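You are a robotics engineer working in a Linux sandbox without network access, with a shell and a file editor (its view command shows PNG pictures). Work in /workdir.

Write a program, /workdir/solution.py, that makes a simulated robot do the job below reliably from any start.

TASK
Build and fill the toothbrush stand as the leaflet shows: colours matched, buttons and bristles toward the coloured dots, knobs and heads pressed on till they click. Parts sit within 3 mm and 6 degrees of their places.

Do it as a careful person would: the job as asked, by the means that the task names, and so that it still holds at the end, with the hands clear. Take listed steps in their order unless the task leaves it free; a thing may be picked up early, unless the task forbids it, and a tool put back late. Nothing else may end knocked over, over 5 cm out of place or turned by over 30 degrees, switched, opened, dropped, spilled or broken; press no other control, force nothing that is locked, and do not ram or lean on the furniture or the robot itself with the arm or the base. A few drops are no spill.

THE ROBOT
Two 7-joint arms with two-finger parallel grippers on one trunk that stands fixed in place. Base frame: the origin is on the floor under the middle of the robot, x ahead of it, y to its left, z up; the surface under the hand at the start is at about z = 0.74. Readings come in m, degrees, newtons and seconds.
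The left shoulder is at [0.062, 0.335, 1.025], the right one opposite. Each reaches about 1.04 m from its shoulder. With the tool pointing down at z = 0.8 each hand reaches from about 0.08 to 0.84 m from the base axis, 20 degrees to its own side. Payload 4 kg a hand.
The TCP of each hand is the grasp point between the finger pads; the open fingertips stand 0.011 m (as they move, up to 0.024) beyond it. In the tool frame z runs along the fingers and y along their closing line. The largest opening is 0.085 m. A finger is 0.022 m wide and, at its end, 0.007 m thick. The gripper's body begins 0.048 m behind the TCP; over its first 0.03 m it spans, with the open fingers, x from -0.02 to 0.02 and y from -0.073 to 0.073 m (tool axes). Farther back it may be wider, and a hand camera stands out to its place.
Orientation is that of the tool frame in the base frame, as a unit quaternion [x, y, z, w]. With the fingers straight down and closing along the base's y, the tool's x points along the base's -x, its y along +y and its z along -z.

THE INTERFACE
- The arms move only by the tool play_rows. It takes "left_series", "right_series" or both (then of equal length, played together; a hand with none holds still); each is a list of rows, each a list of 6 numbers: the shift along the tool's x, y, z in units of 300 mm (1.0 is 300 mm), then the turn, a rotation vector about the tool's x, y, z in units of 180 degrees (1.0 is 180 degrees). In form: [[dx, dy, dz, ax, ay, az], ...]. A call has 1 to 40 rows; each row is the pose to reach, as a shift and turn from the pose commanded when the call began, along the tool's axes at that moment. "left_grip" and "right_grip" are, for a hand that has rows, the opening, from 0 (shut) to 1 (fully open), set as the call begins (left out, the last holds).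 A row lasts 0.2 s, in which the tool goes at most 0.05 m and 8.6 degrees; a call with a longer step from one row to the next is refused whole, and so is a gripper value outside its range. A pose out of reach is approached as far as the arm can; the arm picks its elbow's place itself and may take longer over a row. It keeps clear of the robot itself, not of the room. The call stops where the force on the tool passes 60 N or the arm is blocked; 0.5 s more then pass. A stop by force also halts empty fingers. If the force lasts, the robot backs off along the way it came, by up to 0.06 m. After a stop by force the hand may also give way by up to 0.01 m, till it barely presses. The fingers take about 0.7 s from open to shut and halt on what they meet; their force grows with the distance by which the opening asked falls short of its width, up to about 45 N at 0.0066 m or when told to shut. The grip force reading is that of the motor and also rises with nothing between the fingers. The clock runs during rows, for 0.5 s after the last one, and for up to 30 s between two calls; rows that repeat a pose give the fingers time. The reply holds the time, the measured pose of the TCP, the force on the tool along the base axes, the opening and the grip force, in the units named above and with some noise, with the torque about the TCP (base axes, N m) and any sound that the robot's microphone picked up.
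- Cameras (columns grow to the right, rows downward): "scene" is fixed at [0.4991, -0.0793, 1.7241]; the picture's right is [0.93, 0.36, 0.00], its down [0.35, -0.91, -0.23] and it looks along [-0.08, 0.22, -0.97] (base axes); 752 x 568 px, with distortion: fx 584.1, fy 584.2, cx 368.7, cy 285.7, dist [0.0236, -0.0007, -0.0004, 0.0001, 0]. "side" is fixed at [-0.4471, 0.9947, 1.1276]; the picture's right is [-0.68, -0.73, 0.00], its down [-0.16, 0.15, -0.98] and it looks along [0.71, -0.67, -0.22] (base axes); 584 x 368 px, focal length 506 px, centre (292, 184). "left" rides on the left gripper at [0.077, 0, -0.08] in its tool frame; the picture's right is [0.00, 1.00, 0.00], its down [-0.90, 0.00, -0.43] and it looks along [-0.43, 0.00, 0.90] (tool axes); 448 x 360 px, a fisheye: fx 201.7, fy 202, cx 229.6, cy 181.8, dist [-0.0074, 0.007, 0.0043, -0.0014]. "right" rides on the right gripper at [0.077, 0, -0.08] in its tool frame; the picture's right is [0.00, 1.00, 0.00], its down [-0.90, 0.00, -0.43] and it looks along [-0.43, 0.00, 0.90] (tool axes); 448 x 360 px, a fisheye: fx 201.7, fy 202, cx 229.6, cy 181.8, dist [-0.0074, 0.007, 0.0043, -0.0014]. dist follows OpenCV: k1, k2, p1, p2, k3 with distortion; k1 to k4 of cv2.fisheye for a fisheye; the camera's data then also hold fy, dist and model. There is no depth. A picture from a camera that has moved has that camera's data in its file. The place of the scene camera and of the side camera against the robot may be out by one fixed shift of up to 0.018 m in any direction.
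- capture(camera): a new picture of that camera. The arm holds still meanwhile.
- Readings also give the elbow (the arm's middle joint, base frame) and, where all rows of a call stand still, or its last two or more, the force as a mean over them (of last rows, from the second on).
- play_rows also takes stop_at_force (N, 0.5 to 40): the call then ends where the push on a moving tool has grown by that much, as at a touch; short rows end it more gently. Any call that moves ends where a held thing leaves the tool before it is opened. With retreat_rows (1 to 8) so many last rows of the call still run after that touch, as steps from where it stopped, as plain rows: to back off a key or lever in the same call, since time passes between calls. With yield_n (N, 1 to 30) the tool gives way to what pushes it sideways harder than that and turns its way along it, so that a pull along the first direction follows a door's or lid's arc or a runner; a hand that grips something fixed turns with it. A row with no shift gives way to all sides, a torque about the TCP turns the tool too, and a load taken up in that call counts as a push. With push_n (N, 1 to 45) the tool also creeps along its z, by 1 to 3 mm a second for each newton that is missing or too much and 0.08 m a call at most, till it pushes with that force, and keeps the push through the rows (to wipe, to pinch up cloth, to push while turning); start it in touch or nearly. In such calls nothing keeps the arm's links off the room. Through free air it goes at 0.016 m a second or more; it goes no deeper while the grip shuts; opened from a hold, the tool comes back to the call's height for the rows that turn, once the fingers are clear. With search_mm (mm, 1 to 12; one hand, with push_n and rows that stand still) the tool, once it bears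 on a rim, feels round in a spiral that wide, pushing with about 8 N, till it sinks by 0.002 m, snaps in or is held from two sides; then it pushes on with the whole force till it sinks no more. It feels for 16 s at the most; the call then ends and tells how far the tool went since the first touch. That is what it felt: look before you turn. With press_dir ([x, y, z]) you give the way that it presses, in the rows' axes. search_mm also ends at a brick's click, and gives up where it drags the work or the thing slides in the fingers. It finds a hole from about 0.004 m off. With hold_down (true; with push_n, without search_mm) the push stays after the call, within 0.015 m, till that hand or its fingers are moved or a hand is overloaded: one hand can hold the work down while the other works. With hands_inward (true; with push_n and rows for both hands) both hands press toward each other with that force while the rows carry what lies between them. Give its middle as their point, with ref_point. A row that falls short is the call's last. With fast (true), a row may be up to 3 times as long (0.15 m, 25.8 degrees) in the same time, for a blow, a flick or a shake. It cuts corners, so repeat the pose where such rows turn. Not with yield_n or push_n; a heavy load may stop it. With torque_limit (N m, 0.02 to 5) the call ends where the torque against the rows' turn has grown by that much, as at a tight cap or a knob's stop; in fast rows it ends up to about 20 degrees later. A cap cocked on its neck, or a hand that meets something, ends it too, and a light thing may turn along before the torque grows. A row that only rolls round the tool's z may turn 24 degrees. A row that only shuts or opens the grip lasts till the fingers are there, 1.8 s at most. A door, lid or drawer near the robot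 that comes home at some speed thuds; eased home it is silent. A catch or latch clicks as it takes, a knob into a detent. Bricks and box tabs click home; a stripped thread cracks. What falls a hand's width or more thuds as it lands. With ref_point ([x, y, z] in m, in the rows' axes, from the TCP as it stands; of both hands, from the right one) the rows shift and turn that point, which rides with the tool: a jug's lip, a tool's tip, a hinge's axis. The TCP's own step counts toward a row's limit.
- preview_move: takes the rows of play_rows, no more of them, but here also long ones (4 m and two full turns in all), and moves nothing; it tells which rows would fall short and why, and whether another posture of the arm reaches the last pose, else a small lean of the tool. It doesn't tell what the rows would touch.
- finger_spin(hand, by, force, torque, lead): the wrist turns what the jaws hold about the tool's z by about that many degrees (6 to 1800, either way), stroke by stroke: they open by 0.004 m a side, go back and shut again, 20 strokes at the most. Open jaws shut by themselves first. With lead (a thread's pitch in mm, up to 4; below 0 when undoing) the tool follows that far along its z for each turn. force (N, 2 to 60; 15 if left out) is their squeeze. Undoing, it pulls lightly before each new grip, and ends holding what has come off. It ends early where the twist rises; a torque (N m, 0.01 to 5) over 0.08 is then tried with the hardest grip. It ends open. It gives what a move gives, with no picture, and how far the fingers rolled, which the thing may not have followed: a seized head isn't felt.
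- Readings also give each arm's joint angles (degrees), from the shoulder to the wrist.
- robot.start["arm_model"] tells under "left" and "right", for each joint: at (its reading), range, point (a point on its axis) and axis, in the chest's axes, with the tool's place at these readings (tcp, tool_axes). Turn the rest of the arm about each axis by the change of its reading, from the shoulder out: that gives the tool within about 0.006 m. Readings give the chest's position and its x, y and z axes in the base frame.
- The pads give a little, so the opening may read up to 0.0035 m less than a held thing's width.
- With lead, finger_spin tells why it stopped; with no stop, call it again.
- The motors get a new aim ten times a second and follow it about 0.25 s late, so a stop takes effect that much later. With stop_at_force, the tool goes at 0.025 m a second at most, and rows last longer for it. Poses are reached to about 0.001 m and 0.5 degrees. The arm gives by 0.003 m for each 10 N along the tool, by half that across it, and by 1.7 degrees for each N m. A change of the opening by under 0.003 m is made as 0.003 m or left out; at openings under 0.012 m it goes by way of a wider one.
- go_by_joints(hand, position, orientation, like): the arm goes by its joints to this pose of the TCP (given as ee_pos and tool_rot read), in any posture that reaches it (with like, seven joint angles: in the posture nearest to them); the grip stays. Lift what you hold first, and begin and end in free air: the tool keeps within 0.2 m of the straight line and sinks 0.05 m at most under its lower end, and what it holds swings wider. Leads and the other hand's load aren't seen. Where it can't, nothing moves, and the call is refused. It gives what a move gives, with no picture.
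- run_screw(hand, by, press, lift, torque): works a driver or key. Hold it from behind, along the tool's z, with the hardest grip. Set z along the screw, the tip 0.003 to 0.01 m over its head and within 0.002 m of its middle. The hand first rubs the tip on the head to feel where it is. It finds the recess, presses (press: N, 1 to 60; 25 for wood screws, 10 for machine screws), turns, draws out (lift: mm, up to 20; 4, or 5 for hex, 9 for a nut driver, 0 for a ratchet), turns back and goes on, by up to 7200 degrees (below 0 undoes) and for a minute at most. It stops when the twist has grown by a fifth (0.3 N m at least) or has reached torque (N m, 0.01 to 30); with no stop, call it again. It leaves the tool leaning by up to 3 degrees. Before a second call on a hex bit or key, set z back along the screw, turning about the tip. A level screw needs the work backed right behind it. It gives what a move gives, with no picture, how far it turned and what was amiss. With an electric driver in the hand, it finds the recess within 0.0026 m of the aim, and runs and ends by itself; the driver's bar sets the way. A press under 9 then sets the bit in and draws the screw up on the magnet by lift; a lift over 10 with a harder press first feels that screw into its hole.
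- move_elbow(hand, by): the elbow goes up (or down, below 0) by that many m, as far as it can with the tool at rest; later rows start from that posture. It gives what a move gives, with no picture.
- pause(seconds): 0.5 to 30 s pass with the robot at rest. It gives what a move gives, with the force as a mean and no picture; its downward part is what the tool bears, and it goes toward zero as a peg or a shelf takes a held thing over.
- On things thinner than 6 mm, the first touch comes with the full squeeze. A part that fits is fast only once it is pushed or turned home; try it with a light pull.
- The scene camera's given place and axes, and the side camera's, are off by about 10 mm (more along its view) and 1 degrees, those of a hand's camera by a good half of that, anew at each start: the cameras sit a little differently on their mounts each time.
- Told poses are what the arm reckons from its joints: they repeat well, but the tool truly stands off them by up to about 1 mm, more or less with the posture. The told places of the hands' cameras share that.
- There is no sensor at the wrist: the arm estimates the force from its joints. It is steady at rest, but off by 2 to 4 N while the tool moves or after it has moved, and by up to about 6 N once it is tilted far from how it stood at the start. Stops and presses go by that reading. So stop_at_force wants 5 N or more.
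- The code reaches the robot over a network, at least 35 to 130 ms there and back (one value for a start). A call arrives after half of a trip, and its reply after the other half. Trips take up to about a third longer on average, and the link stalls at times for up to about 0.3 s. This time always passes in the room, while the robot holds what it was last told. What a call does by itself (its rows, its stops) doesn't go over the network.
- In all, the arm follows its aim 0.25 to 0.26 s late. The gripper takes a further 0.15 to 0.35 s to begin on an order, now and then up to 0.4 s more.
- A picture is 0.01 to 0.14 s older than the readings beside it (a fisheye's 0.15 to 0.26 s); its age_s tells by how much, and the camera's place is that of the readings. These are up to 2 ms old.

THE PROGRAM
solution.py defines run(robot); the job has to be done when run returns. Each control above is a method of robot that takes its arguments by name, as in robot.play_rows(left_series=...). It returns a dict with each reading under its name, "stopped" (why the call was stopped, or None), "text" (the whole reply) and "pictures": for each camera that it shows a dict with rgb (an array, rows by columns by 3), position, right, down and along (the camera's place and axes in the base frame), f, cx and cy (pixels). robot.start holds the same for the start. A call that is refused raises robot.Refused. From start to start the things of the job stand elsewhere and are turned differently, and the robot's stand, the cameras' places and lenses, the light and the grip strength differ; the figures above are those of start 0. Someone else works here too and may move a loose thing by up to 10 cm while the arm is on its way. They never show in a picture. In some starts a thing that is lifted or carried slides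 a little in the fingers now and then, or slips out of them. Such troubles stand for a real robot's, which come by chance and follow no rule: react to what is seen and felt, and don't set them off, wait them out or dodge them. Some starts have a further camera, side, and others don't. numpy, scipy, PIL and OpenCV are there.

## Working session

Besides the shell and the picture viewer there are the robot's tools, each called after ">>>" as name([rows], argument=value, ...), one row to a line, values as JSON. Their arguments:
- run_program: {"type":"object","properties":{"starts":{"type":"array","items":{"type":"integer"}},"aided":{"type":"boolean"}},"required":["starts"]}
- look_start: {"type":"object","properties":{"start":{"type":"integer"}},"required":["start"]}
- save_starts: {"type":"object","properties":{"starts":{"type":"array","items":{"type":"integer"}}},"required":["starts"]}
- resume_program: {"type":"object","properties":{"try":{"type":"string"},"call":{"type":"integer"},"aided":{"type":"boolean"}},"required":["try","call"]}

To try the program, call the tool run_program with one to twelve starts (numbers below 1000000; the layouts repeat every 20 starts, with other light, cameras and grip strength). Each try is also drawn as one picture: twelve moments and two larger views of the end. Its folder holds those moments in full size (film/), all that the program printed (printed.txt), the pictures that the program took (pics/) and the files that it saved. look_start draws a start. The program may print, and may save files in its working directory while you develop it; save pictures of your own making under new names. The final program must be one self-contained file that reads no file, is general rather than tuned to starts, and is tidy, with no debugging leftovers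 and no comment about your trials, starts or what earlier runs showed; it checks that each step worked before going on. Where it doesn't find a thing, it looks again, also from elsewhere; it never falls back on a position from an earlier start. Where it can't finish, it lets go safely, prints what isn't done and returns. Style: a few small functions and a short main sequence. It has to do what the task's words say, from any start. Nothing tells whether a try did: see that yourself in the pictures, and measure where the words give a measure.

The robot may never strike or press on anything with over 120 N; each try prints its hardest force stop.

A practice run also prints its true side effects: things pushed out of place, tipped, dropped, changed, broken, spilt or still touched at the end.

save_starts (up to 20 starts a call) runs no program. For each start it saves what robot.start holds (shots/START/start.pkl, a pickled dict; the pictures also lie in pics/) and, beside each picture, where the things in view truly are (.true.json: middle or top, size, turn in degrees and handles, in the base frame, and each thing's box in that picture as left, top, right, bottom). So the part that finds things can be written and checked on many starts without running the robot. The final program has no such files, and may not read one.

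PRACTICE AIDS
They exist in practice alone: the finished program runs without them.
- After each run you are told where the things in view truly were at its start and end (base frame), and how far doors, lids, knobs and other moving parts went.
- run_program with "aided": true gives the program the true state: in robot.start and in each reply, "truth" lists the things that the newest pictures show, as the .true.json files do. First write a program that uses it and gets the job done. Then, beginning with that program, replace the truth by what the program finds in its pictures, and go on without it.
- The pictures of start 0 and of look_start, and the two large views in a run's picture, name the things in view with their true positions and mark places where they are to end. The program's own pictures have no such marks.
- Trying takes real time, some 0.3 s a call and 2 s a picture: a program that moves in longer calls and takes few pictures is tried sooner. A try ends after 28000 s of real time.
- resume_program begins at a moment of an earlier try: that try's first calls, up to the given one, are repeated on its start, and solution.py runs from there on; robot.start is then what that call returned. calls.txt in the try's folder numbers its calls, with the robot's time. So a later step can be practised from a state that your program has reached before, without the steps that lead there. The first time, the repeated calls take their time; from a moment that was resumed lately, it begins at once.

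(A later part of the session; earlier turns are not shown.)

```bash
cd /workdir && cat src/e_arm.py; cat src/d_parts.py
```

```text
# ------------------------------------------------------------------ the arms
# An aim is the TCP's place and its yaw, lean and roll from pointing straight down.

DOWN = Rotation.from_quat([0, 1, 0, 0])
PARK_JOINTS = [-12.5, 2, 0, 94.5, 0, 83.5, 122.5]
JOINT_GIVE = np.array([1.13e-3, 1.13e-3, 1.13e-3, 1.7e-3, 0, 0, 0])  # rad for each N m
UPPER_ARM, FOREARM, WRIST_BEND = 0.421, 0.315, 115
SPANS = (0.245, 0.728)  # from the shoulder to the wrist
ERROR_MOST = np.array([0.008, 0.008, 0.008, 1, 1, 1])
LOOSE_TOP, HIGH = TABLE + 0.115, TABLE + 0.32


def hand_pose(aim):
    return rigid(aim[:3], Rotation.from_euler("ZYX", aim[3:], degrees=True) * DOWN)


def wrist_of(hand):
    return spot_of(hand) - 0.309 * hand[:3, 2]


def headroom(spots, tops, hang, reach=0.1):
    """For each spot the TCP's height at which the hand, and what hangs from it, clear everything."""
    away = np.maximum(norm(spots[:, None, :2] - tops[:, :2], axis=2) - reach, 0)
    return np.maximum((tops[:, 2] - 2 * away).max(1), LOOSE_TOP) + 0.015 + hang


def clearance(hand, opening, points):
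    """The least distance between the hand's bulk and the points."""
    x0, x1, _, y1, z0, z1 = hand_boxes(opening).T
    x, y, z = apply(inv(hand), points).T[..., None] / MM
    outside = np.maximum([np.maximum(x0 - x, x - x1), abs(y) - y1, np.maximum(z0 - z, z - z1)], 0)
    return norm(outside, axis=0).min(initial=100) * MM


class Arm:
    def __init__(self, robot, side):
        self.robot, self.side, self.sign = robot, side, 1 if side == "left" else -1
        self.shoulder = np.array([0.06, 0.33 * self.sign, 1.025])
        self.home = np.array([0.38, 0.4 * self.sign, 1.1, 70 * self.sign, 0, 0])
        self.reply, self.aim, self.calls = robot.start, self.home, 0
        self.aim = self.aim_for(self.pose())
        self.mount, self.gains, self.clicked, self.border = np.zeros(6), None, False, np.inf

    def reading(self, name):
        return self.reply[f"{self.side}_{name}"]

    def pose(self):
        return rigid(self.reading("ee_pos"), Rotation.from_quat(self.reading("tool_rot")))

    def holds(self):
        return self.reading("width") > 0.006 and self.reading("grasp_force") > 4

    def aim_for(self, hand):
        """The aim for a pose, with the yaw that lies within the wrist's range."""
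        angles = (Rotation.from_matrix(hand[:3, :3]) * DOWN).as_euler("ZYX", degrees=True)
        middle = 0.9 * (bearing(wrist_of(hand) - self.shoulder) + 180 * self.sign) + 0.1 * self.aim[3]
        return np.r_[spot_of(hand), middle + wrap(angles[0] - middle), angles[1:]]

    def leeway(self, hand):
        """About how far the hand can go from this pose: toward the shoulder, away from it and to the arm's own side.

        The wrist has to stay bent inward from the forearm's line, or the elbow swings out.
        """
        wrist = wrist_of(hand) - self.shoulder
        span, out = norm(wrist), unit(wrist * [1, 1, 0])
        corner = np.arccos(np.clip((span ** 2 + FOREARM ** 2 - UPPER_ARM ** 2) / (2 * span * FOREARM), -1, 1))
        slope = np.arcsin(wrist[2] / span) - corner
        forearm = np.array([[np.cos(slope), np.sin(slope)], [np.sin(slope), -np.cos(slope)]]) @ [out, UP]
        along, inward = forearm @ hand[:3, 2]
        return (min(span - SPANS[0], norm(wrist[:2]) - 0.15, 0.17 * (inward - 0.15)),
                min(SPANS[1] - span, 0.003 * (WRIST_BEND - np.degrees(np.arccos(along)))),
                self.border - self.sign * wrist_of(hand)[1])

    def within_reach(self, aim):
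        """The aim, shifted and turned as far as it takes for the arm to get there with ease."""
        aim = np.array(aim, float)
        for _ in range(3):
            away = (wrist_of(hand_pose(aim)) - self.shoulder)[:2]
            outward, inward, across = np.maximum(0.015 - np.array(self.leeway(hand_pose(aim))), 0)
            aim[:2] += unit(away) * (outward - inward) - [0, self.sign * across]
            aim[3] = np.clip(aim[3], *(bearing(away) + 180 * self.sign + np.array([-165, 165])))
        return aim

    def error(self):
        error = self.aim_for(self.pose()) - self.aim
        return np.r_[error[:3], wrap(error[3:])]

    def order(self, control, **arguments):
        try:
            return getattr(self.robot, control)(**arguments)
        except self.robot.Refused as refusal:
            raise Trouble(f"{control} is refused: {refusal}") from refusal

    def play(self, waypoints, opening=None, **options):
        """Go through the waypoints. Rows count from the commanded pose, so its estimate is kept up to date."""
        aims = []
        for a, b in zip([self.aim, *waypoints], waypoints):
            count = int(max(norm(b[:3] - a[:3]) / 0.04, norm(b[3:] - a[3:]) / 7.5)) + 1
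            aims += list(np.linspace(a, b, count + 1)[1:])
        if opening is not None:
            options[f"{self.side}_grip"] = min(1.0, opening / 0.085)
        for chunk in chunks(aims, 22):
            steps = [inv(hand_pose(self.aim)) @ hand_pose(aim) for aim in chunk]
            rows = [[*spot_of(step) / 0.3, *Rotation.from_matrix(step[:3, :3]).as_rotvec() / np.pi] for step in steps]
            self.reply, self.aim = self.order("play_rows", **{f"{self.side}_series": rows}, **options), chunk[-1]
            self.clicked |= "snap" in self.reply["text"]
            if self.reply["stopped"] or "out of reach" in self.reply["text"]:
                self.aim, self.calls = self.aim + self.error(), 1
                if "left the tool" in self.reply["text"] and opening is None:
                    raise Trouble("it slipped out of the fingers")
                return
            if not options:
                self.calls += 1
                self.aim = self.aim + max(0.15, 1 / self.calls) * np.clip(self.error(), -ERROR_MOST, ERROR_MOST)

    def go(self, *waypoints):
        """Move through free air."""
        self.play(waypoints)
        if self.reply["stopped"] or norm(spot_of(self.pose()) - waypoints[-1][:3]) > 0.008:
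            raise Trouble(f"the {self.side} hand did not arrive: {self.reply['stopped'] or 'out of reach'}")

    def travel(self, hand, tops, hang=0.026, reach=0.1):
        """Go up, over everything on the way, and down to the pose; the way bends to stay within reach."""
        start, end = self.aim, self.aim_for(hand)
        reach += np.interp(max(abs(start[4]), abs(end[4])), [25, 45], [0, 0.07])
        path = np.linspace(start, end, int(max(norm(end[:2] - start[:2]) / 0.035, abs(end[3] - start[3]) / 30)) + 2)
        for _ in range(5):
            path = np.array([path[0], *map(self.within_reach, path[1:-1]), path[-1]])
            heights = np.maximum(headroom(path, tops, hang, reach), path[:, 2])
            path[:, 2] = np.minimum(np.maximum.accumulate(heights), np.maximum.accumulate(heights[::-1])[::-1])
        self.go(*path, end)

    def rise(self, height):
        self.play([np.r_[self.aim[:2], max(self.aim[2], height), self.aim[3:]]])

    def feel(self, hand, step=0.005):
        """Go slowly toward the pose until something is touched; returns by how much the hand stays above it."""
        end = self.aim_for(hand)
        self.play(np.linspace(self.aim, end, int(norm(end[:3] - self.aim[:3]) / step) + 2)[1:], stop_at_force=7)
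        return self.pose()[2, 3] - hand[2, 3]

    def grip(self, opening):
        self.play([self.aim], opening)

    def grip_gently(self):
        """Shut the fingers step by step until they hold."""
        for opening in np.arange(0.03, 0.005, -0.0035):
            self.grip(opening)
            if self.reading("grasp_force") > 12:
                return

    def give(self):
        """How the TCP shifts and turns for each newton that pushes it up."""
        model = self.robot.start["arm_model"][self.side]
        frame, axes, points = np.eye(4), [], []
        angles = np.subtract(self.reading("joint angles"), model["at"])
        for axis, point, angle in zip(model["axis"], model["point"], angles):
            axes.append(frame[:3, :3] @ axis)
            points.append(apply(frame, np.array(point)))
            frame = frame @ nudged(np.eye(4), np.r_[0, 0, 0, np.multiply(axis, angle)], upright(point))
        jacobian = np.hstack([np.cross(axes, apply(frame, np.array(model["tcp"])) - points), axes]).T
        give = (jacobian * JOINT_GIVE) @ jacobian[2] + [0, 0, 0.3e-3, 0, 0, 0]
        return np.r_[give[:3], np.degrees(give[3:])]

    def press(self, most):
        """Press straight down, harder and harder, until something clicks. The aim leans against the arm's give."""
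        start, give = self.pose(), self.give()
        for force in [*range(10, most + 1, 5), 0]:
            if force == 0 or not self.clicked:
                hand = raised(start, self.pose()[2, 3] - start[2, 3])
                self.play([self.aim_for(nudged(hand, -give * force, upright(spot_of(hand))))], stop_at_force=40)

    def park(self):
        """Rise, go to the arm's own side and straighten its posture."""
        self.rise(HIGH)
        orientation = Rotation.from_matrix(hand_pose(self.home)[:3, :3]).as_quat()
        self.reply = self.order("go_by_joints", hand=self.side, position=list(self.home[:3]),
                                orientation=list(orientation), like=PARK_JOINTS)
        self.aim, self.calls = self.home, 3

    def look(self):
        self.reply = self.robot.pause(seconds=0.5)
        picture = self.robot.capture(camera=self.side)["pictures"][self.side]
        if self.gains is None:
            self.gains = white_balance(picture)
        return View(picture, self.mount, self.gains, self.pose(), self.reading("width"))

    def look_from(self, x, y, z, yaw=0, lean=0):
        """Take a picture from there; the yaw counts toward the arm's own side and grows if the wrist needs it."""
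        least = self.sign * bearing([x, y] - self.shoulder[:2]) + 20
        self.play([np.array([x, y, z, self.sign * max(yaw, least), lean, 0])])
        return self.look()

    def strain(self, hand, opening, points, height):
        """How awkward a pose and the rise from it to that height are; infinite where they cannot be done."""
        x, y, _ = wrist_of(hand)
        other_arm, trunk = min(self.sign * hand[1, 3] + 0.24, self.sign * y + 0.3), min(x - 0.1, np.hypot(x, y) - 0.22)
        room = min(*self.leeway(hand), *self.leeway(raised(hand, height - hand[2, 3])), other_arm, trunk)
        gap = clearance(hand, opening, points) if room > 0 else 0
        if gap < 0.001:
            return np.inf
        twist = abs(wrap(yaw_of(hand) + 180 - bearing(wrist_of(hand) - self.shoulder)))
        least = np.interp(hand[2, 2], [-0.85, -0.7], [20, 80])
        return 0.02 / min(room + 0.003, 0.08) + 0.02 / min(gap, 0.02) + max(0, least - twist) / 5 + 8 * abs(hand[2, 1])


# ------------------------------------------------------------------ the parts
# Each in its own frame, in mm: origin in the middle of its foot, z up, its face toward -x.
#
# steps: its bulk as (radius, height) pairs. rest, rack: the heights of its foot and of its rack at the start.
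# pinch, depth: the pads take it at that height, so far beyond the TCP. width: between the pads.
# grips: the hand's yaws that suit it. period: the turn after which it is as good as before.
# seat: the height of its foot over the base's top. lead: how far above the seat it first meets the stand.
# slack: so near to its seat it is surely on its way in.

Kind = namedtuple("Kind", "steps rest rack pinch depth width grips period seat lead slack")
ANY, AHEAD = range(-180, 180, 15), range(-40, 41, 10)
KINDS = {
    "cup": Kind([(19, 22)], 0, 0, 17.5, 19, 38, ANY, 15, -10, 10, 3.5),
    "post": Kind([(14, 82), (6, 104)], 4, 14, 67, 9, 22, (-180, -90, 0, 90), 90, -10, 10, 3.5),
    "rail": Kind([(147, 10)], 0, 0, 7, 19, 44, (-90, 90), 180, 72, 22, 5),
    "knob": Kind([(13, 21)], 0, 0, 13, 18, 26, ANY, 15, 82, 12, 7),
    "handle": Kind([(13, 118), (11, 133), (8, 141), (2, 158)], 4, 26, 106, 16, 26, AHEAD, 360, -5.5, 88, 5),
    "head": Kind([(10, 75)], 9, 8, 68, 4, 13.5, (0, 180), 360, 134.5, 18, 11),
    "beaker": Kind([(28, 72)], 0, 0, 70, 8, 55, ANY, 15, -10, 10, 3.5),
    "timer": Kind([(15, 80)], 0, 0, 74, -4, 30, ANY, 15, -10, 10, 3.5),
    "tube": Kind([(20, 110)], 0, 0, 105, -7, 35, (0, 180), 360, -10, 10, 3.5),
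}
TIGHT_GRIPS = {"handle": (-150, -120, -90, -65, 65, 90, 120, 150, 180), "head": (-90, 90)}  # for lack of room
LEANS = range(-40, 41, 8)
FALLEN_LEANS = [side * lean for lean in (20, 45, 50, 65, 85, 95, 115, 135, 158) for side in (-1, 1)] + [180]

# The cones that it is made of, the main one first: a colour (None for its own), and the radius and height at each end.
PROFILES = {
    "cup": [(None, 18.3, 0, 19, 22)],
    "post": [("wood", 11, 12, 11, 82), ("wood", 6, 84, 6, 104)],
    "rail": [("wood", 5, 0, 5, 10)],
    "knob": [("pale", 13, 0, 13, 19)],
    "handle": [(None, 12.7, 14, 11.7, 132), (None, 12.4, 0, 12.4, 7),
               ("pale", 10.6, 132, 8, 140), ("pale", 2.2, 145, 2.2, 157)],
    "head": [(None, 7, 0, 3.3, 50), ("pale", 6.5, 60, 6.5, 73)],
    "beaker": [("pale", 24.9, 0, 27.5, 72)],
    "timer": [("yellow", 14.8, 0, 14.8, 12), ("yellow", 14.8, 68, 14.8, 80)],
    "tube": [("teal", 13.6, 0, 13.6, 19), ("pale", 17, 65, 20.3, 110)],
}


class Part:
    def __init__(self, name, colour=None):
        self.name, self.colour, self.kind = name, colour, KINDS[name]
        self.length, self.opening = self.kind.steps[-1][1], (self.kind.width + (12 if self.kind.rack else 18)) * MM
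        self.pose = self.site = self.hold = None  # hold: its pose in the frame of the hand that has it
        self.placed, self.loose, self.tried = False, name in ("knob", "head"), []

    def __str__(self):
        return f"{self.colour} {self.name}" if self.colour else self.name

    def grip(self, yaw=0, lean=0, height=None):
        """The hand's pose in its frame when it takes it at that height. A head is thicker toward its bristles."""
        middle = np.array([-2.8 * (self.name == "head" and yaw % 180 == 90), 0, height or self.kind.pinch]) * MM
        return hand_pose([*middle, yaw, lean, 0]) @ upright([0, 0, -self.kind.depth * MM])

    def grips(self, fallen):
        """Its grips as (yaw, lean, height). A fallen part may be taken by its top, its foot or from the side."""
        if not fallen or self.name == "rail":
            yaws = *self.kind.grips, *TIGHT_GRIPS.get(self.name, ())
            return list(itertools.product(yaws, LEANS, [self.kind.pinch]))
        ends = [(lean, self.kind.pinch if abs(lean) < 90 else self.length - self.kind.pinch) for lean in FALLEN_LEANS]
        heights = np.linspace(0.2, 0.8, self.length // 25 + 1) * self.length
        sides = itertools.product((-110, -90, -70, 70, 90, 110), heights)
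        return [(yaw, *grip) for grip in (*ends, *sides) for yaw in ANY]

    def bulk(self, pose=None):
        """Points on its upper surface and round its foot."""
        pose = self.pose if pose is None else pose
        if self.name == "rail":
            return apply(pose, grid([0, 0, 10], (22, 145), 10) * MM)
        steps = [(self.kind.steps[0][0], 0), *self.kind.steps]
        rings = [ring(r * share, h, count=int(4 + r * share)) for r, h in steps for share in (0.4, 1)]
        return posed(np.vstack(rings), pose)[0]

    def probes(self):
        colour = self.colour
        return {
            "cup": rod_probes(colour, 14, 24, 3, 19) + end_probes(colour, 14, 24, 22) + end_probes(colour, -14, -24, 0),
            "post": rod_probes("wood", 5, 18, 62, 78) + rod_probes("wood", 0, 13, 100) + end_probes("wood", 0, 12, 102),
            "rail": ([("wood", (16 * s, y, 10), (30 * s, y, 10)) for y in (-135, -52, 52, 135) for s in (-1, 1)]
                     + [("wood", (x, 139 * s, 10), (x, 153 * s, 10)) for x in (-12, 12) for s in (-1, 1)]
                     + [("wood", (0, y + 26 * np.sign(y), 10), (0, y, 10)) for y in STATIONS]),
            "knob": disc_probes("white", 8, 19, 18) + disc_probes("white", 0, 19, 20, 4),
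            "handle": (rod_probes(colour, 7, 18, 45, 65, 85, 105) + rod_probes("white", 5, 14, 137)
                       + [(colour, (-12, y, 124), (0, y, 140)) for y in (-3, 3)]),
            "head": (rod_probes(colour, 1, 10, 5, 14, 24) + end_probes(colour, -2, -11, 0)
                     + rod_probes("white", 2, 14, 70)),
            "beaker": disc_probes("white", 26, 32, 72, 10) + disc_probes("white", 26, 20, 72, 10),
            "timer": disc_probes("yellow", 10, 21, 80) + end_probes("yellow", -10, -20, 2),
            "tube": (rod_probes("teal", 8, 19, 8, 30) + end_probes("teal", -9, -19, 1)
                     + rod_probes("white", 0, 27, 70, 95) + [("red", (-13, y, 18), (-9, y, 60)) for y in (-4, 4)]),
        }[self.name]

    def likeness(self, view, poses):
        """How well the picture shows its colours at each of these poses."""
        return contrast(view, self.probes(), poses, self.name != "rail")[0]

    def body(self, eye):
        """The outline that does not depend on the way it faces."""
        return np.vstack({
            "cup": lambda: [ring(19, 22), ring(15.6, 22), arc(eye, 18.3, 0)],
            "post": lambda: [ring(4.6, 104, count=12), flanks(eye, (6, 88), (6, 102))],
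            "rail": lambda: [ring(14, 10, (0, y), count=16) for y in STATIONS] + [rectangle(22, 145, 10, 10)],
            "knob": lambda: [arc(eye, 13, 0), arc(eye, -11.3, 19, 10), flanks(eye, (13.2, 0), (13.2, 15))],
            "handle": lambda: [flanks(eye, (12.4, 40), (12.5, 80), (12.75, 105), (10.6, 132)), arc(eye, 10.6, 132),
                               arc(eye, -8, 140), flanks(eye, (2.2, 145), (2.2, 157)), arc(eye, -2.2, 157.3, 3)],
            "head": lambda: [flanks(eye, (6.8, 2), (6, 20), (3.4, 45)), arc(eye, 6.8, 0)],
            "beaker": lambda: [ring(27.5, 72), ring(24.3, 72), arc(eye, 24.9, 0), flanks(eye, (24.9, 0), (27, 60))],
            "timer": lambda: [ring(14.8, 80), arc(eye, 14.8, 68), arc(eye, 14.8, 12.5), arc(eye, 14.8, 0)],
            "tube": lambda: [arc(eye, 13.6, 0, 14), arc(eye, 13.6, 19), flanks(eye, (13.6, 0), (13.6, 16))],
        }[self.name]())

    def marks(self, eye):
        """The rest of the outline, as far as it is seen from eye: what tells the way it faces, and a held foot."""
        far = -np.sign(eye[0])
        rows = [np.empty((0, 6))]
        if self.name == "post":
            rows += [rectangle(10.5, 10.5, 82, 4)]
            for side in (upright(yaw=yaw) for yaw in range(0, 360, 90)):
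                if apply(inv(side), eye)[0] > 14:
                    edges = [line((10.5, y, 12), (10.5, y, 82), 5) for y in (-10.5, 10.5)]
                    edges += [line((10.5, y - 1, 12), (10.5, y + 1, 12), 2) for y in (-8.7, 8.7)]
                    edges += [line((7, -6, 0), (7, 6, 0), 6)] * (self.hold is not None)
                    rows += [np.vstack(edges) @ np.kron(np.eye(2), side[:3, :3].T)]
        if self.name == "handle" and abs(wrap(bearing(eye) - 180)) < 65:
            rows += [badge(-12.4, 113.5, 5.2, count=12)]
        if self.name == "handle" and self.hold is not None:
            rows += [arc(eye, 12.4, 6.5), arc(eye, 12.4, 13.8), flanks(eye, (12.3, 16), (12.4, 40))]
        if self.name == "head":
            rows += [badge(-11.3, 66.3, 6.5, 90 * -far, 150, 5), badge(4.3, 66.3, 6.5, 90 * far, 150, 5)]
            lean = unit(eye[1:] - [0, 66.3]) @ [[0, 6.5], [-6.5, 0]]
            rows += [line((-11.3, y, 66.3 + z), (4.3, y, 66.3 + z), 5) for y, z in (lean, -lean)]
        if self.name == "tube":
            rows += [line((1.4 * far, -22, 113), (1.4 * far, 22, 113), 12)]
            rows += [line((-1.4 * far, -20, 108.1), (-1.4 * far, 20, 108.1), 10)] * (self.hold is not None)
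            rows += [line((0, 20.3 * side, 104), (0, 18.5 * side, 78), 4) for side in (-1, 1)]
        return np.vstack(rows)

    def outline(self, eye):
        return np.vstack([self.body(eye), self.marks(eye)])

    def stance(self, tilt, heading=0):
        """Its pose at rest with that tilt on a level surface, with the middle of its main cone over the origin."""
        _, radius, low, _, high = PROFILES[self.name][0]
        turn = rigid([0, 0, 0], Rotation.from_euler("ZY", [heading, tilt], degrees=True))
        pose = turn @ upright(-(low + high) / 2 * MM * UP)
        return raised(pose, -apply(pose, np.array([(radius, 0, 0), (radius, 0, self.length)]) * MM)[:, 2].min())

    def pivot(self, pose):
        """A level frame in its middle, with x along it if it lies."""
        return upright(apply(pose, self.length / 2 * MM * UP), bearing(pose[:3, 2 * (tilt_of(pose) == 90)]))

    def fallen_probes(self, tilt):
        """Wood may lie on wood, so edges count too."""
        if self.name == "rail":
            return self.probes() + [("edge", (x, y, 10), (0, y + 26 * np.sign(y), 10))
                                    for y in STATIONS for x in (-22, -14, 14, 22)]
        if self.name == "post":
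            return (rod_probes("wood", 7, 20, 25, 65) + rod_probes("wood", 2, 13, 97)
                    + [("wood", (0, 0, 5), (0, 0, -10))]
                    + [("edge", (-11, y, h), (-11, 0, h)) for y in (-11, 11) for h in (20, 38, 56, 74)]
                    + [("edge", (-11, y, end), (-11, y, h)) for y in (-5, 5) for end, h in ((12, 22), (82, 72))])
        probes = [("pink", (0, y, 19), (0, y, 61)) for y in (-3, 0, 3)] * (self.name == "timer")  # its sand
        for colour, r0, h0, r1, h1 in PROFILES[self.name]:
            colour = colour or self.colour
            if tilt == 180:
                return disc_probes(colour, 0.7 * r0, r0 + 6, 0) + disc_probes(colour, 9, 0, 0) * (self.name == "knob")
            for radius, height in np.linspace((r0, h0 + 3), (r1, h1 - 3), 2 + (h1 - h0) // 30):
                probes += rod_probes(colour, max(radius - 3, radius / 2), radius + 4, height)
            probes += [(colour, (0, 0, h0 + 4), (0, 0, h0 - 4 - r0 / 2)),
                       (colour, (0, 0, h1 - 4), (0, 0, h1 + 4 + r1 / 2))]
        return probes

    def fallen_outline(self, eye):
        if self.name == "rail":
            return self.body(eye)
        rows = []
        if self.name == "post":
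            faces = ((-11, -11, 11, 12, 82), (-8, -8, 8, 0, 12))
            rows += [line((x, y0, h), (x, y1, h), 4) for x, y0, y1, h0, h1 in faces for h in (h0, h1)[:1 + (h0 > 0)]]
            rows += [line((x, y, h0), (x, y, h1), 2 + h0 // 2) for x, y0, y1, h0, h1 in faces for y in (y0, y1)]
        for _, r0, h0, r1, h1 in PROFILES[self.name][self.name == "post":]:
            if self.length < 30 and eye[2] < -np.hypot(*eye[:2]):
                return np.vstack([ring(r0, h0), arc(eye, r1, h1)] + [ring(6, 0)] * (self.name == "knob"))
            cone = np.linspace((r0, h0), (r1, h1), 2 + (h1 - h0) // 30)
            profile = [(13, 0), (13, 16), (10.5, 20.5)] if self.name == "knob" else cone
            rows += [arc(eye, *profile[0], 5), arc(eye, *profile[-1], 5), flanks(eye, *profile)]
        return np.vstack(rows)


def face(views, part, pose):
    """The pose turned to where the part's marks best fit the pictures."""
    turns = [pose @ upright(yaw=yaw) for yaw in range(0, part.kind.period, 4)]
    if part.name == "handle":
        button = [(part.colour, plain, (-12.4, 0, 113.5)) for plain in ((-11.2, 0, 125), (-12.5, 0, 94))]
        signs = [sum(contrast(view, button, turned[None])[0][0] - 0.2 for view in views
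                     if abs(wrap(bearing(spot_of(pose) - view.eye) - yaw_of(turned))) < 60) for turned in turns]
        merits = sum(np.roll(signs, k) * (1 - abs(k) / 10) for k in range(-5, 6))
    else:
        merits = [sum(agreement(view, part.marks(apply(inv(turned), view.eye) / MM), turned[None])[0] for view in views)
                  for turned in turns]
    pose = turns[np.argmax(merits)]
    if part.name == "tube":
        view = max(views, key=lambda v: abs(unit(apply(inv(pose), v.eye))[0]) / norm(v.eye - spot_of(pose)))
        if (apply(inv(pose), view.eye)[0] < 0) != shows_label(view, pose):
            pose = pose @ upright(yaw=180)
    return pose


def shows_label(view, pose):
    """Whether the side of the tube that is toward the camera bears print."""
    side = np.sign(apply(inv(pose), view.eye)[0])
    patch = np.array([[(side * (110 - h) / 6, y, h) for y in range(-9, 10)] for h in range(64, 92, 2)]) * MM
    light = sample(view.rgb[..., 0], view.project(apply(pose, patch))).mean(1)
    return np.ptp(light - np.linspace(light[0], light[-1], len(light))) > 0.12 * light.max()


def standing(views, part, spots, believed=None, rise=0.1):
    """Where the part may stand at these spots, or about rise mm higher or lower, as (merit, pose) pairs."""
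    stances = [STANDING]
    if part.name == "rail":
        spots = spots[rate(views, disc_probes("wood", 6, 45, 10), spots) > 0.15]
        stances = [upright(yaw=yaw) for yaw in range(-90, 90, 3)]
    guesses = best_poses(views, part.probes(), spots, stances, part.name != "rail")
    for guess in guesses + ([] if believed is None else [believed]):
        scores = [part.likeness(view, guess[None])[0] for view in views]
        best = [views[k] for k in np.argsort(scores)[-3:]]
        pose, support = fit_pose(best, part.body, guess, (3, 3, rise, 0.05, 0.05, 3 if part.name == "rail" else 0.01))
        for _ in range(2 * (part.name in ("post", "handle", "head", "tube"))):
            pose, support = fit_pose(best, part.outline, face(best, part, pose), (2, 2, rise, 0.05, 0.05, 5))
        if support > 0.55 and max(scores) > 0.1:
            yield support + 0.5 * np.mean(np.sort(scores)[-3:]) - 10 * abs(pose[2, 3] - guess[2, 3]), pose


def fallen_guesses(views, part, spots):
    """Rough poses in which the part may lie, lean or stand upside down at these spots."""
    colour, radius, low, _, high = PROFILES[part.name][0]
    choices = [(90, range(first, first + 90, 5)) for first in range(0, 360, 90)]
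    choices += [(180, [0])] if part.length < 30 else [(25, range(0, 360, 20)), (50, range(0, 360, 12))]
    for tilt, headings in [(0, range(-90, 90, 3))] if part.name == "rail" else choices:
        height = apply(part.stance(tilt), (low + high) / 2 * MM * UP)[2] / MM
        blob = disc_probes(colour or part.colour, 0, 90 if colour == "wood" else radius + 12, height)
        probes, stances = part.fallen_probes(tilt), [part.stance(tilt, heading) for heading in headings]
        rests = np.vstack([spots, spots + 0.018 * UP]) if 0 < tilt < 90 else spots
        for guess in best_poses(views, probes, rests[rate(views, blob, rests) > 0.2], stances, colour != "wood"):
            for steps in np.outer([1, 0.4], range(-2, 3)):
                turns = [0] if tilt == 90 else 5 * steps, 12 * steps, 3 * steps if tilt in (0, 90) else [0]
                poses, _ = variants(guess, part.pivot(guess), 5 * steps, 3 * steps, 6 * steps, *turns)
                guess = poses[rate(views, probes, ORIGIN, poses, colour != "wood").argmax()]
            yield guess


def fallen(views, part, guesses):
    """The guesses that the pictures bear out, as (merit, pose) pairs. In doubt a knob lies and the others stand."""
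    for guess in guesses:
        free = 4 if len(views) > 1 else 0.3
        spread = 3, 3, free, 0.05 if lies(guess) else free, free, 4
        pose, support = fit_pose(views, part.fallen_outline, guess, spread, part.pivot(guess))
        score = rate(views, part.fallen_probes(tilt_of(guess)), ORIGIN, pose, part.name not in ("post", "rail"))[0]
        if support > 0.5 and score > 0.35:
            yield support + 0.5 * score + (0.1 if part.name == "knob" else -0.05), pose


def likeliest(choices):
    return max(choices, key=lambda choice: choice[0], default=(0, None))[1]
```

```bash
cd /workdir && cp -r src src_ctx13_start && cp main.py main_ctx13_start.py; cat t75.py; echo -----; cat t76.py; echo ----; cat wrap.py; cat dev.py; cat lg; cat off.py; ls runs | tail -30
```

```text
"""in-hand fits: t75.py kind runs..."""
from off import *
import sys,glob
ims=[];lab=[]
for d in sorted(sum((glob.glob('runs/'+a) for a in sys.argv[2:]),[])):
    r=Run(d[5:])
    for nm,ids,g,p,s,who in r.d['ev']:
        if who=='inhand' and sys.argv[1] in nm:
            v=r.v(ids[0]); part=partof(nm); part.hold=inv(v.hand)@g
            o=lambda p:posed(part.outline(apply(inv(p),v.eye)/MM),p)[0]
            uv=v.project(np.vstack([o(g),o(p)])); c=(uv.max(0)+uv.min(0))/2; rad=np.ptp(uv,axis=0).max()/2+10; box=(c[0]-rad,c[1]-rad,2*rad)
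            im=draw(v,o(g),box,n=360); im=draw(v,o(p),box,col=(255,0,255),im=im,n=360); ims.append(im); lab.append(d[-3:]+' %.1f'%((inv(v.hand)@p-part.hold)[2,3]*1e3))
mont(ims[:12],'v/a.png',cols=4,s=1,labels=lab[:12])
-----
"""redo in-hand fits: t76.py kind runs..."""
from off import *
import sys,glob
F=main.fit_pose
def fp(views,outline,start,spread,pivot):
    p,s=F(views,outline,start,spread,pivot); L.append((p,s)); return p,s
main.fit_pose=fp
for d in sorted(sum((glob.glob('runs/'+a) for a in sys.argv[2:]),[])):
    try: r=Run(d[5:])
    except Exception: continue
    for nm,ids,g,p,s,who in r.d['ev']:
        if who=='inhand' and sys.argv[1] in nm:
            v=r.v(ids[0]); part=partof(nm); part.hold=inv(v.hand)@g; L=[]
            h=seen_in_hand(v,part); piv=upright([0,0,part.kind.depth*MM])
            def f(h):
                e=inv(piv)@h@inv(part.hold)@piv; return '%.1f,%.1f/%.1f'%(e[0,3]*1e3,e[2,3]*1e3,Rotation.from_matrix(e[:3,:3]).as_rotvec(degrees=True)[1])
            print(d[5:8],d[-3:],ids[0],'was',f(inv(v.hand)@p),'now',f(h),'|',' '.join('%s:%.2f'%(f(inv(v.hand)@q),s) for q,s in L[:5]))
----
import sys; sys.path.insert(0,'/workdir')
from dev import run
"""Development wrapper: logs calls, fits and pictures of main.py"""
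import sys,pickle,time,traceback,numpy as np
import main as M
np.set_printoptions(suppress=True,precision=1,linewidth=220)
LOG=[];VIEWS=[];EV=[];STATE={'clock':0,'n':0,'truth':None}
def log(*a): LOG.append('%4d %4.0f '%(STATE['n'],STATE['clock'])+' '.join(str(x) for x in a))
def ps(p):
    if p is None: return 'None'
    t=M.Rotation.from_matrix(p[:3,:3]).as_euler('ZYX',degrees=True); return f'{p[:3,3]*1e3}{t}'
def vid(v): return getattr(v,'id',-1)
class Proxy:
    def __init__(s,r): s._r=r; s.start=r.start; s.Refused=r.Refused
    def __getattr__(s,n):
        f=getattr(s._r,n)
        def g(**k):
            try: r=f(**k)
            except s.Refused as e: log('REFUSED',n,e); raise
            STATE['n']+=1; STATE['clock']=r.get('clock',STATE['clock'])
            if n=='capture': STATE['pic']=dict(r['pictures'][k['camera']]); STATE['truth']=r.get('truth')
            else:
                h='left' if 'left_series' in k or k.get('hand')=='left' else 'right' if 'right_series' in k or k.get('hand')=='right' else None
                ex=[x[:110] for x in r['text'].split('\n') if not x.startswith(('left_','right_','chest','clock','head pan')) and 'joints allow' not in x]
                ex=[x.replace('the force on the tool changed by as much as was asked','TOUCH').split('; the comm')[0] for x in ex]
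                if h: log('   ',h[0],n[:4],{a:(round(b,3) if np.isscalar(b) else '') for a,b in k.items() if not a.endswith('series') and a not in('hand','position','orientation','like')} or '',np.array(r[h+'_ee_pos'])*1e3,'F',np.array(r[h+'_wrist_force']),'w%.1f g%.0f'%(r[h+'_width']*1e3,r[h+'_grasp_force']),'q3467',np.array(r[h+'_joint angles'])[[2,3,5,6]].round(),ex or '')
                elif ex: log('    pause',ex)
            return r
        return g
def hook(owner,name,after,before=None):
    if not hasattr(owner,name): return
    f=getattr(owner,name)
    def g(*a,**k):
        if before: before(*a,**k)
        try: r=f(*a,**k)
        except M.Trouble as e:
            if not getattr(e,'seen',0): e.seen=1; log('TROUBLE in',name,e); (name=='approach' and isinstance(e,M.Blocked)) or NOTES.append('%s@%d:%s'%(STATE.get('part'),STATE['n'],str(e)[:22]))
            raise
        if after: after(r,*a,**k)
        return r
    setattr(owner,name,g)
NOTES=[]
def onlook(v,arm): v.id=len(VIEWS); VIEWS.append((arm.side,STATE['pic'],arm.gains,v.hand,arm.reading('width'),STATE['truth'])); log('  view',v.id,arm.side)
def onfit(r,views,outline,guess,spread,pivot=None,**k):
    fr=sys._getframe(2)
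    if 'share' in fr.f_locals and fr.f_locals.get('doubt',0)>.1: return
    nm=str(getattr(outline,'__self__','marks'))+'.'+outline.__name__
    piv=guess if pivot is None else pivot; d=M.inv(piv)@r[0]@M.inv(guess)@piv
    EV.append((nm,[vid(v) for v in views],guess,r[0],r[1],sys._getframe(2).f_code.co_name))
    log('  fit',sys._getframe(2).f_code.co_name,nm,[vid(v) for v in views],'sup %.2f'%r[1],'d',d[:3,3]*1e3,M.Rotation.from_matrix(d[:3,:3]).as_rotvec(degrees=True),'->',r[0][:3,3]*1e3,'%.1f'%M.yaw_of(r[0]))
def onplan(r,b,part,source,goal=None):
    if r is None: return
    else: log('  plan',part,r.arm.side,'grip',r.arm.aim_for(source@r.grip)[3:5].round(),'key',r.yaw,r.lean,'turn %.0f'%r.turn,'tilt',M.tilt_of(source),'>',goal is not None and (M.tilt_of(goal),(goal[:3,3]*1e3).round()))#)
def oninstall(b,part,*a):
    if not part.placed: STATE['part']=str(part); log('=====',part,ps(part.pose))
def onbench(r,b,*a): STATE['bench']=b
hook(M.Arm,'look',onlook); hook(M,'fit_pose',onfit); hook(M.Bench,'plan',onplan); hook(M,'install',None,oninstall); hook(M.Bench,'__init__',onbench)
hook(M,'calibrate',lambda r,*a:r and log('calib',r[0][:3]*1e3,r[0][3:],ps(r[1])))
def oninsert(r,*a):
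    k=(STATE['n']-STATE['n0'])//2
    if STATE['feels']>1: NOTES.append('%s@%d:%dpecks'%(STATE.get('part'),STATE['n'],STATE['feels']))
hook(M,'insert',oninsert,lambda *a:STATE.update(n0=STATE['n'],feels=0))
hook(M.Arm,'feel',lambda r,*a:(STATE.update(feels=STATE.get('feels',0)+1),log('  gap %.1f'%(r*1e3))))
BASES={}
hook(M,'calibrate',lambda r,*a:r and BASES.update({('left','right')[len(BASES)%2]:r[1]}))
def onhand(r,view,part):
    hold=part.hold
    d=r@M.inv(hold); piv=M.upright([0,0,part.kind.depth*1e-3]); d=M.inv(piv)@d@piv; a=M.Rotation.from_matrix(d[:3,:3]).as_rotvec(degrees=True)
    log('  inhand',d[:3,3]*1e3,a); EV.append((str(part)+'.outline',[vid(view)],view.hand@hold,view.hand@r,1,'inhand'))
    if M.norm(d[:3,3])>.003 or M.norm(a[:2])>3: NOTES.append('%s@%d:slid'%(part,STATE['n']))
hook(M,'seen_in_hand',onhand)
for n in ('approach','take','put','click','inspect','move','relocate','seen_in_hand','hover','make_way','set_down'): hook(M,n,None)
hook(M.Bench,'way_out',lambda r,b,part:(log('  wayout',r and (r[0].side,r[0].aim_for(r[1]).round(3)*[1e3,1e3,1e3,1,1,1],r[2]*1e3)),NOTES.append('push' if r else 'nopush')))
hook(M,'set_down',lambda r,b,part,*a:NOTES.append('%s@%d:setdown'%(part,STATE['n'])))
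hook(M.Bench,'search',lambda r,b,part,*a:(log('  search',part,ps(r)),NOTES.append('found%s'%(None if r is None else '%s/%d'%((r[:3,3]*1e3).round().astype(int),M.tilt_of(r))))))
SNAP=[]
def snap(b,part,kind,*a):
    import copy
    SNAP.append(dict(n=STATE['n'],kind=kind,k=b.parts.index(part),args=a,parts=copy.deepcopy([(p.pose,p.site,p.placed) for p in b.parts]),base=b.base,leaflet=b.leaflet,racks=b.racks,border=[x.border for x in b.arms]))
hook(M.Bench,'search',None,lambda b,part,views,*a:snap(b,part,'search',[vid(v) for v in views],*a))
hook(M,'make_way',None,lambda b,part:snap(b,part,'way'))
DROPS=[]
def slipping(arm,rng):
    go=arm.go
    def cut(*w):
        arm.__dict__.pop('go'); P=np.array([arm.aim,*w]); d=np.r_[0,np.cumsum(M.norm(np.diff(P[:,:3],axis=0),axis=1)+1e-6)]
        s=rng.uniform(.045,.1) if rng.random()<.7 else rng.uniform(.1,max(.11,min(.5,d[-1]-.02)))
        at=lambda s:np.array([np.interp(s,d,c) for c in P.T]); e=np.r_[rng.normal(0,.003,2),0,0,rng.normal(0,3),0]
        go(*P[1:][d[1:]<s-.01],at(s)+e); arm.play([at(s+.02)+e],arm.reading('width')+.016); arm.play([at(s+.08)+[0,0,.03,0,0,0]]); arm.grip(0); raise M.Trouble('DROP')
    arm.go=cut
def dropping():
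    """practice only: let chosen parts fall on the way, to exercise the recovery"""
    carry=M.carry; rng=np.random.default_rng(int(1e4*abs(STATE['seed'])))
    def c(bench,part,arm,pose):
        first=not getattr(part,'dropped',0); part.dropped=1
        if first and rng.random()<DROPS[0].get(part.name,0):
            slipping(arm,rng)
        return carry(bench,part,arm,pose)
    M.carry=c
    def run(robot):
        b=M.Bench(robot); b.survey()
        for step in M.STEPS:
            parts=[p for p in b.named(*step) if p.name!='head' or any(h.placed and h.colour==p.colour for h in b.named('handle'))]
            for p in 2*parts: M.install(b,p)
            NOTES.extend('FAILED %s'%p for p in parts if not p.placed)
            if step[0] in('cup','post','rail') and not all(p.placed for p in parts): break
    M.run=run
def run(robot):
    STATE['seed']=robot.start['left_ee_pos'][0]
    if DROPS: dropping()
    t=time.process_time(); M.print=lambda *a:log('PRINT',*a)
    try: M.run(Proxy(robot))
    except Exception: log(traceback.format_exc()); print(traceback.format_exc()[-600:])
    open('log.txt','w').write('\n'.join(LOG)+'\n')
    b=STATE['bench']
    pickle.dump(dict(snap=SNAP,views=VIEWS,ev=EV,mounts={a.side:a.mount for a in b.arms},bases=BASES,parts=[(p.name,p.colour,p.pose,p.placed) for p in b.parts]),open('dev.pkl','wb'))
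    print('cpu %.0f clock %.0f placed %d'%(time.process_time()-t,STATE['clock'],sum(p.placed for p in b.parts)),brief())
def tight():
    """practice only: prefer the grips for tight places"""
    for n in M.TIGHT_GRIPS:
        a=M.KINDS[n].grips; M.KINDS[n]=M.KINDS[n]._replace(grips=M.TIGHT_GRIPS[n]); M.TIGHT_GRIPS[n]=tuple(a)
def toppling(names):
    """practice only: lay parts down before they are installed, to exercise the recovery"""
    install,hands=M.install,M.Part.hands; done=set()
    def lay(b,part,tilt,rng):
        spots=M.grid([.44,0,b.base[2,3]-M.BASE_HEIGHT],(.16,.44),.02); tree=M.cKDTree(b.tops(part)[:,:2]); n=0
        for s in rng.permutation(spots):
            place=M.upright(s)@part.stance(tilt,rng.uniform(0,360))
            if tree.query(part.bulk(place)[:,:2])[0].min()<.03: continue
            n+=1
            if n>25: return log('CANNOT LAY')
            k=len(LOG); ok=b.plan(part,part.pose,place); del LOG[k:]
            if ok: break
        plan=M.approach(b,part,place)
        with M.holding(b,part,plan): M.set_down(b,part,plan.arm,place@M.upright(yaw=plan.turn))
        NOTES[-1:]=['LAID %s %s/%d'%(part,(place[:3,3]*1e3).round().astype(int),tilt)]; log(NOTES[-1])
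        b.look_round(part,place[:3,3]); return True
    def inst(b,part):
        rng=np.random.default_rng(STATE['n']+int(1e4*abs(STATE['seed'])))
        if part.name in names and part.name not in done:
            done.add(part.name); STATE['part']=str(part)
            try:
                M.Part.hands=lambda s,p,f:hands(s,p,True)
                try: ok=lay(b,part,90,rng)
                finally: M.Part.hands=hands
                if ok and part.pose is not None and M.tilt_of(part.pose) and rng.random()<.5: lay(b,part,180 if part.name in('cup','knob') else 90,rng)
            except M.Trouble as e: log('LAYING',e); M.let_go(b.active,part)
            part.tried=[]
        try: install(b,part)
        except M.Trouble:
            if part.name not in('beaker','timer','tube','head','knob'): raise
    M.install=inst
def tipping(names):
    """practice only: tip parts over on a free place before they are installed, to exercise the recovery"""
    install=M.install; done=set()
    def tip(b,part,rng):
        spots=M.grid([.44,0,b.base[2,3]-M.BASE_HEIGHT],(.14,.4),.02); tree=M.cKDTree(b.tops(part)[:,:2]); n=0
        for s in rng.permutation(spots):
            h=rng.uniform(0,360); lying=M.upright(s,h)@M.rigid([0,0,0],M.Rotation.from_euler('y',90,degrees=True))
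            if tree.query(part.bulk(lying)[:,:2])[0].min()<.04: continue
            place=M.upright(s+[0,0,.012],h)@M.rigid([0,0,0],M.Rotation.from_euler('y',TIP.get(part.name,25),degrees=True))
            plan=b.plan(part,part.pose)
            for yaw in range(0,360,30):
                p=place@M.upright(yaw=yaw); hand=p@plan.grip
                if hand[2,2]<-.75 and abs(hand[2,1])<.15 and plan.arm.strain(hand,.05,b.tops(part),1.05)<3: break
            else: continue
            break
        else: return log('CANNOT TIP')
        plan2=M.approach(b,part); p=p@plan.grip@M.inv(plan2.grip) if plan2.arm is plan.arm else None
        if p is None: return log('CANNOT TIP2')
        with M.holding(b,part,plan2):
            arm=plan2.arm; hand=place@M.upright(yaw=yaw)@plan.grip
            arm.travel(M.raised(hand,.03),b.tops(part),M.norm(M.spot_of(part.hold)))
            arm.feel(hand); arm.grip(.07); arm.rise(arm.aim[2]+.04); arm.grip(0); raise M.Trouble('TIPPED %s'%(s*1e3).round())
    def inst(b,part):
        rng=np.random.default_rng(STATE['n']+int(1e4*abs(STATE['seed'])))
        if part.name in names and part.name not in done and (part.name not in('handle','head') or rng.random()<.5):
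            done.add(part.name); STATE['part']=str(part); log('===== TIP',part)
            try: tip(b,part,rng)
            except M.Trouble as e: log('TIPPING',e); NOTES.append(str(e)); M.let_go(b.active,part)
            part.tried=[]
        try: install(b,part)
        except M.Trouble:
            if part.name not in('beaker','timer','tube','head','knob'): raise
    M.install=inst
TIP={'beaker':42}

def brief():
    out=[];last=None
    for n in NOTES:
        if '@' in n:
            p,rest=n.split('@',1); k,msg=rest.split(':',1)
            n=(msg if p==last else '| %s@%s:%s'%(p,k,msg)); last=p
        n=' '.join(n.split()).replace('found','').replace('[ ','[')
        if n not in out[-2:] or n=='setdown': out.append(n)
    return ' '.join(out)[:1500]

def gallery(names,build=()):
    """practice only: let parts fall on their way and record the pictures of the search, without recovery"""
    def run(robot):
        b=M.Bench(robot); b.survey(); left=dict(names)
        for part in b.parts:
            if part.name in build: M.install(b,part)
            rng=np.random.default_rng(STATE['n']+int(1e4*abs(STATE['seed'])))
            if left.get(part.name,0)<=0: continue
            left[part.name]-=1; STATE['part']=str(part); log('===== DROP',part)
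            try:
                plan=M.approach(b,part); arm=plan.arm
                with M.holding(b,part,plan):
                    slipping(arm,rng); M.put(b,part,plan)
            except M.Trouble as e:
                log('PRINT',e); b.active.__dict__.pop('go',None); NOTES[:]=[n for n in NOTES if 'DROP' not in n]
                if M.norm(b.active.reading('joint angles')[2])>45: b.active.park()
    M.run=run

def laying(name,tilts):
    """practice only: lay a part down in several ways and record the pictures of the search"""
    def run(robot):
        b=M.Bench(robot); b.survey(); rng=np.random.default_rng(int(1e4*abs(STATE['seed'])))
        spots=M.grid([.44,0,b.table()],(.16,.44),.02)
        for part in b.named(name):
            STATE['part']=str(part)
            for tilt in tilts:
                tree=M.cKDTree(b.tops(part)[:,:2]); n=0; hands=M.Part.grips
                M.Part.grips=lambda s,f:hands(s,True)
                try:
                    for s in rng.permutation(spots):
                        place=M.upright(s)@part.stance(tilt,rng.uniform(0,360))
                        if tree.query(part.bulk(place)[:,:2])[0].min()<.025: continue
                        n+=1
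                        if n>25 or b.plan(part,part.pose,place): break
                    if n>25: log('CANNOT'); continue
                    plan=M.approach(b,part,place)
                    with M.holding(b,part,plan): M.set_down(b,part,plan.arm,place@M.upright(yaw=plan.turn))
                    NOTES[-1:]=['LAID %s/%d'%((place[:3,3]*1e3).round().astype(int),tilt)]; log(NOTES[-1]); k=len(SNAP)
                    b.look_round(part,place[:3,3]+np.r_[rng.normal(0,.03,2),0])
                    for s in SNAP[k:]: s['true']=place
                    if part.pose is None or part.pose[:3,2]@place[:3,2]<.9:
                        NOTES.append('WRONG'); mid=M.apply(place,np.array([0,0,.01])); T=[np.array(t['centre']) for t in STATE['truth'] if name in t['name']]
                        d=min(T,key=lambda t:M.norm(t-mid))-mid if T else np.zeros(3); part.pose=M.upright(d*[1,1,0])@place
                except M.Trouble as e: log('LAYING',e); M.let_go(b.active,part); break
                finally: M.Part.grips=hands
                part.tried=[]
    M.run=run
#!/bin/bash
# lg RUN FROM TO [all]
awk -v a=$2 -v b=$3 '$1>=a && $1<=b' runs/$1/log.txt | if [ -z "$4" ]; then grep -v '^ *[0-9]* *[0-9]*     [lr] play  ' | grep -v 'fit locate'; else cat; fi | sed 's/  */ /g' | cut -c1-210
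import build,importlib,pickle,time,numpy as np,cv2
from main import *
import main
from truth import things
from mont import mont
np.set_printoptions(suppress=True,precision=2,linewidth=200)
def mk(shot,mount=np.zeros(6),gains=None):
    h,r,pic,tag=shot
    return View(pic,mount,white_balance(pic) if gains is None else gains,rigid(r[h+'_ee_pos'],Rotation.from_quat(r[h+'_tool_rot'])),r[h+'_width'])
def load(run): return pickle.load(open(f'runs/{run}/shots.pkl','rb'))
def truebase(s): return np.array([t for t in things(s%20) if t['name']=='red toothbrush handle'][0]['centre'][:2])-[.5,.355]+[.418,.15]
def draw(v,P,box=None,col=(0,255,255),im=None,n=450,pad=12):
    uv=v.project(P)
    if box is None: c=(uv.max(0)+uv.min(0))/2; r=max(np.ptp(uv,axis=0))/2+pad; box=(c[0]-r,c[1]-r,r*2); 
    s=n/box[2]
    if im is None: im=cv2.warpAffine(np.clip(v.rgb[...,::-1],0,255).astype(np.uint8),np.array([[s,0,-box[0]*s],[0,s,-box[1]*s]]),(n,n),flags=cv2.INTER_CUBIC)
    for p,o in zip(uv,v.shows(uv)): cv2.circle(im,tuple(((p-box[:2])*s*16).astype(int)),20,col if o else (255,0,255),-1,cv2.LINE_AA,4)
    return im
def drawpart(v,part,pose,**k): return draw(v,posed(part.outline(apply(inv(pose),v.eye)/MM),pose)[0],**k)
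class Run:
    def __init__(s,name):
        s.d=pickle.load(open(f'runs/{name}/dev.pkl','rb')); s.ev=s.d['ev']; s.c={}
    def v(s,i):
        if i not in s.c:
            side,pic,g,hand,op,tr=s.d['views'][i]; s.c[i]=View(pic,s.d['mounts'][side],g,hand,op); s.c[i].truth=tr; s.c[i].id=i
        return s.c[i]
    def raw(s,i): return np.clip(s.v(i).rgb[...,::-1],0,255).astype(np.uint8)
    def fit(s,i,nm=''):
        return [e for e in s.ev if i in e[1] and nm in e[0]][-1]
def partof(nm):
    w=nm.split('.')[0].split(); return Part(w[-1],w[0] if len(w)>1 else None)
if __name__=='__main__':
    import sys
    r=Run(sys.argv[1]); ims=[]; lab=[]
    for a in sys.argv[2:]:
        if a.endswith('r'): ims.append(r.raw(int(a[:-1])))
        else:
            i=int(a); e=[e for e in r.ev if i in e[1] and not e[0].startswith('marks')][-1]; ims.append(drawpart(r.v(i),partof(e[0]),e[3],n=360))
        lab.append(a)
    mont(ims,'v/a.png',cols=min(4,len(ims)),s=1,labels=lab)
040_start104
040_start105
040_start107
040_start109
040_start113
040_start115
041_start120
041_start121
041_start122
041_start123
041_start124
041_start125
041_start126
041_start127
041_start128
041_start129
045_start1055
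045_start127
046_start1055
046_start123
046_start130
046_start131
046_start132
046_start133
046_start134
046_start135
046_start136
046_start137
046_start138
046_start139
```

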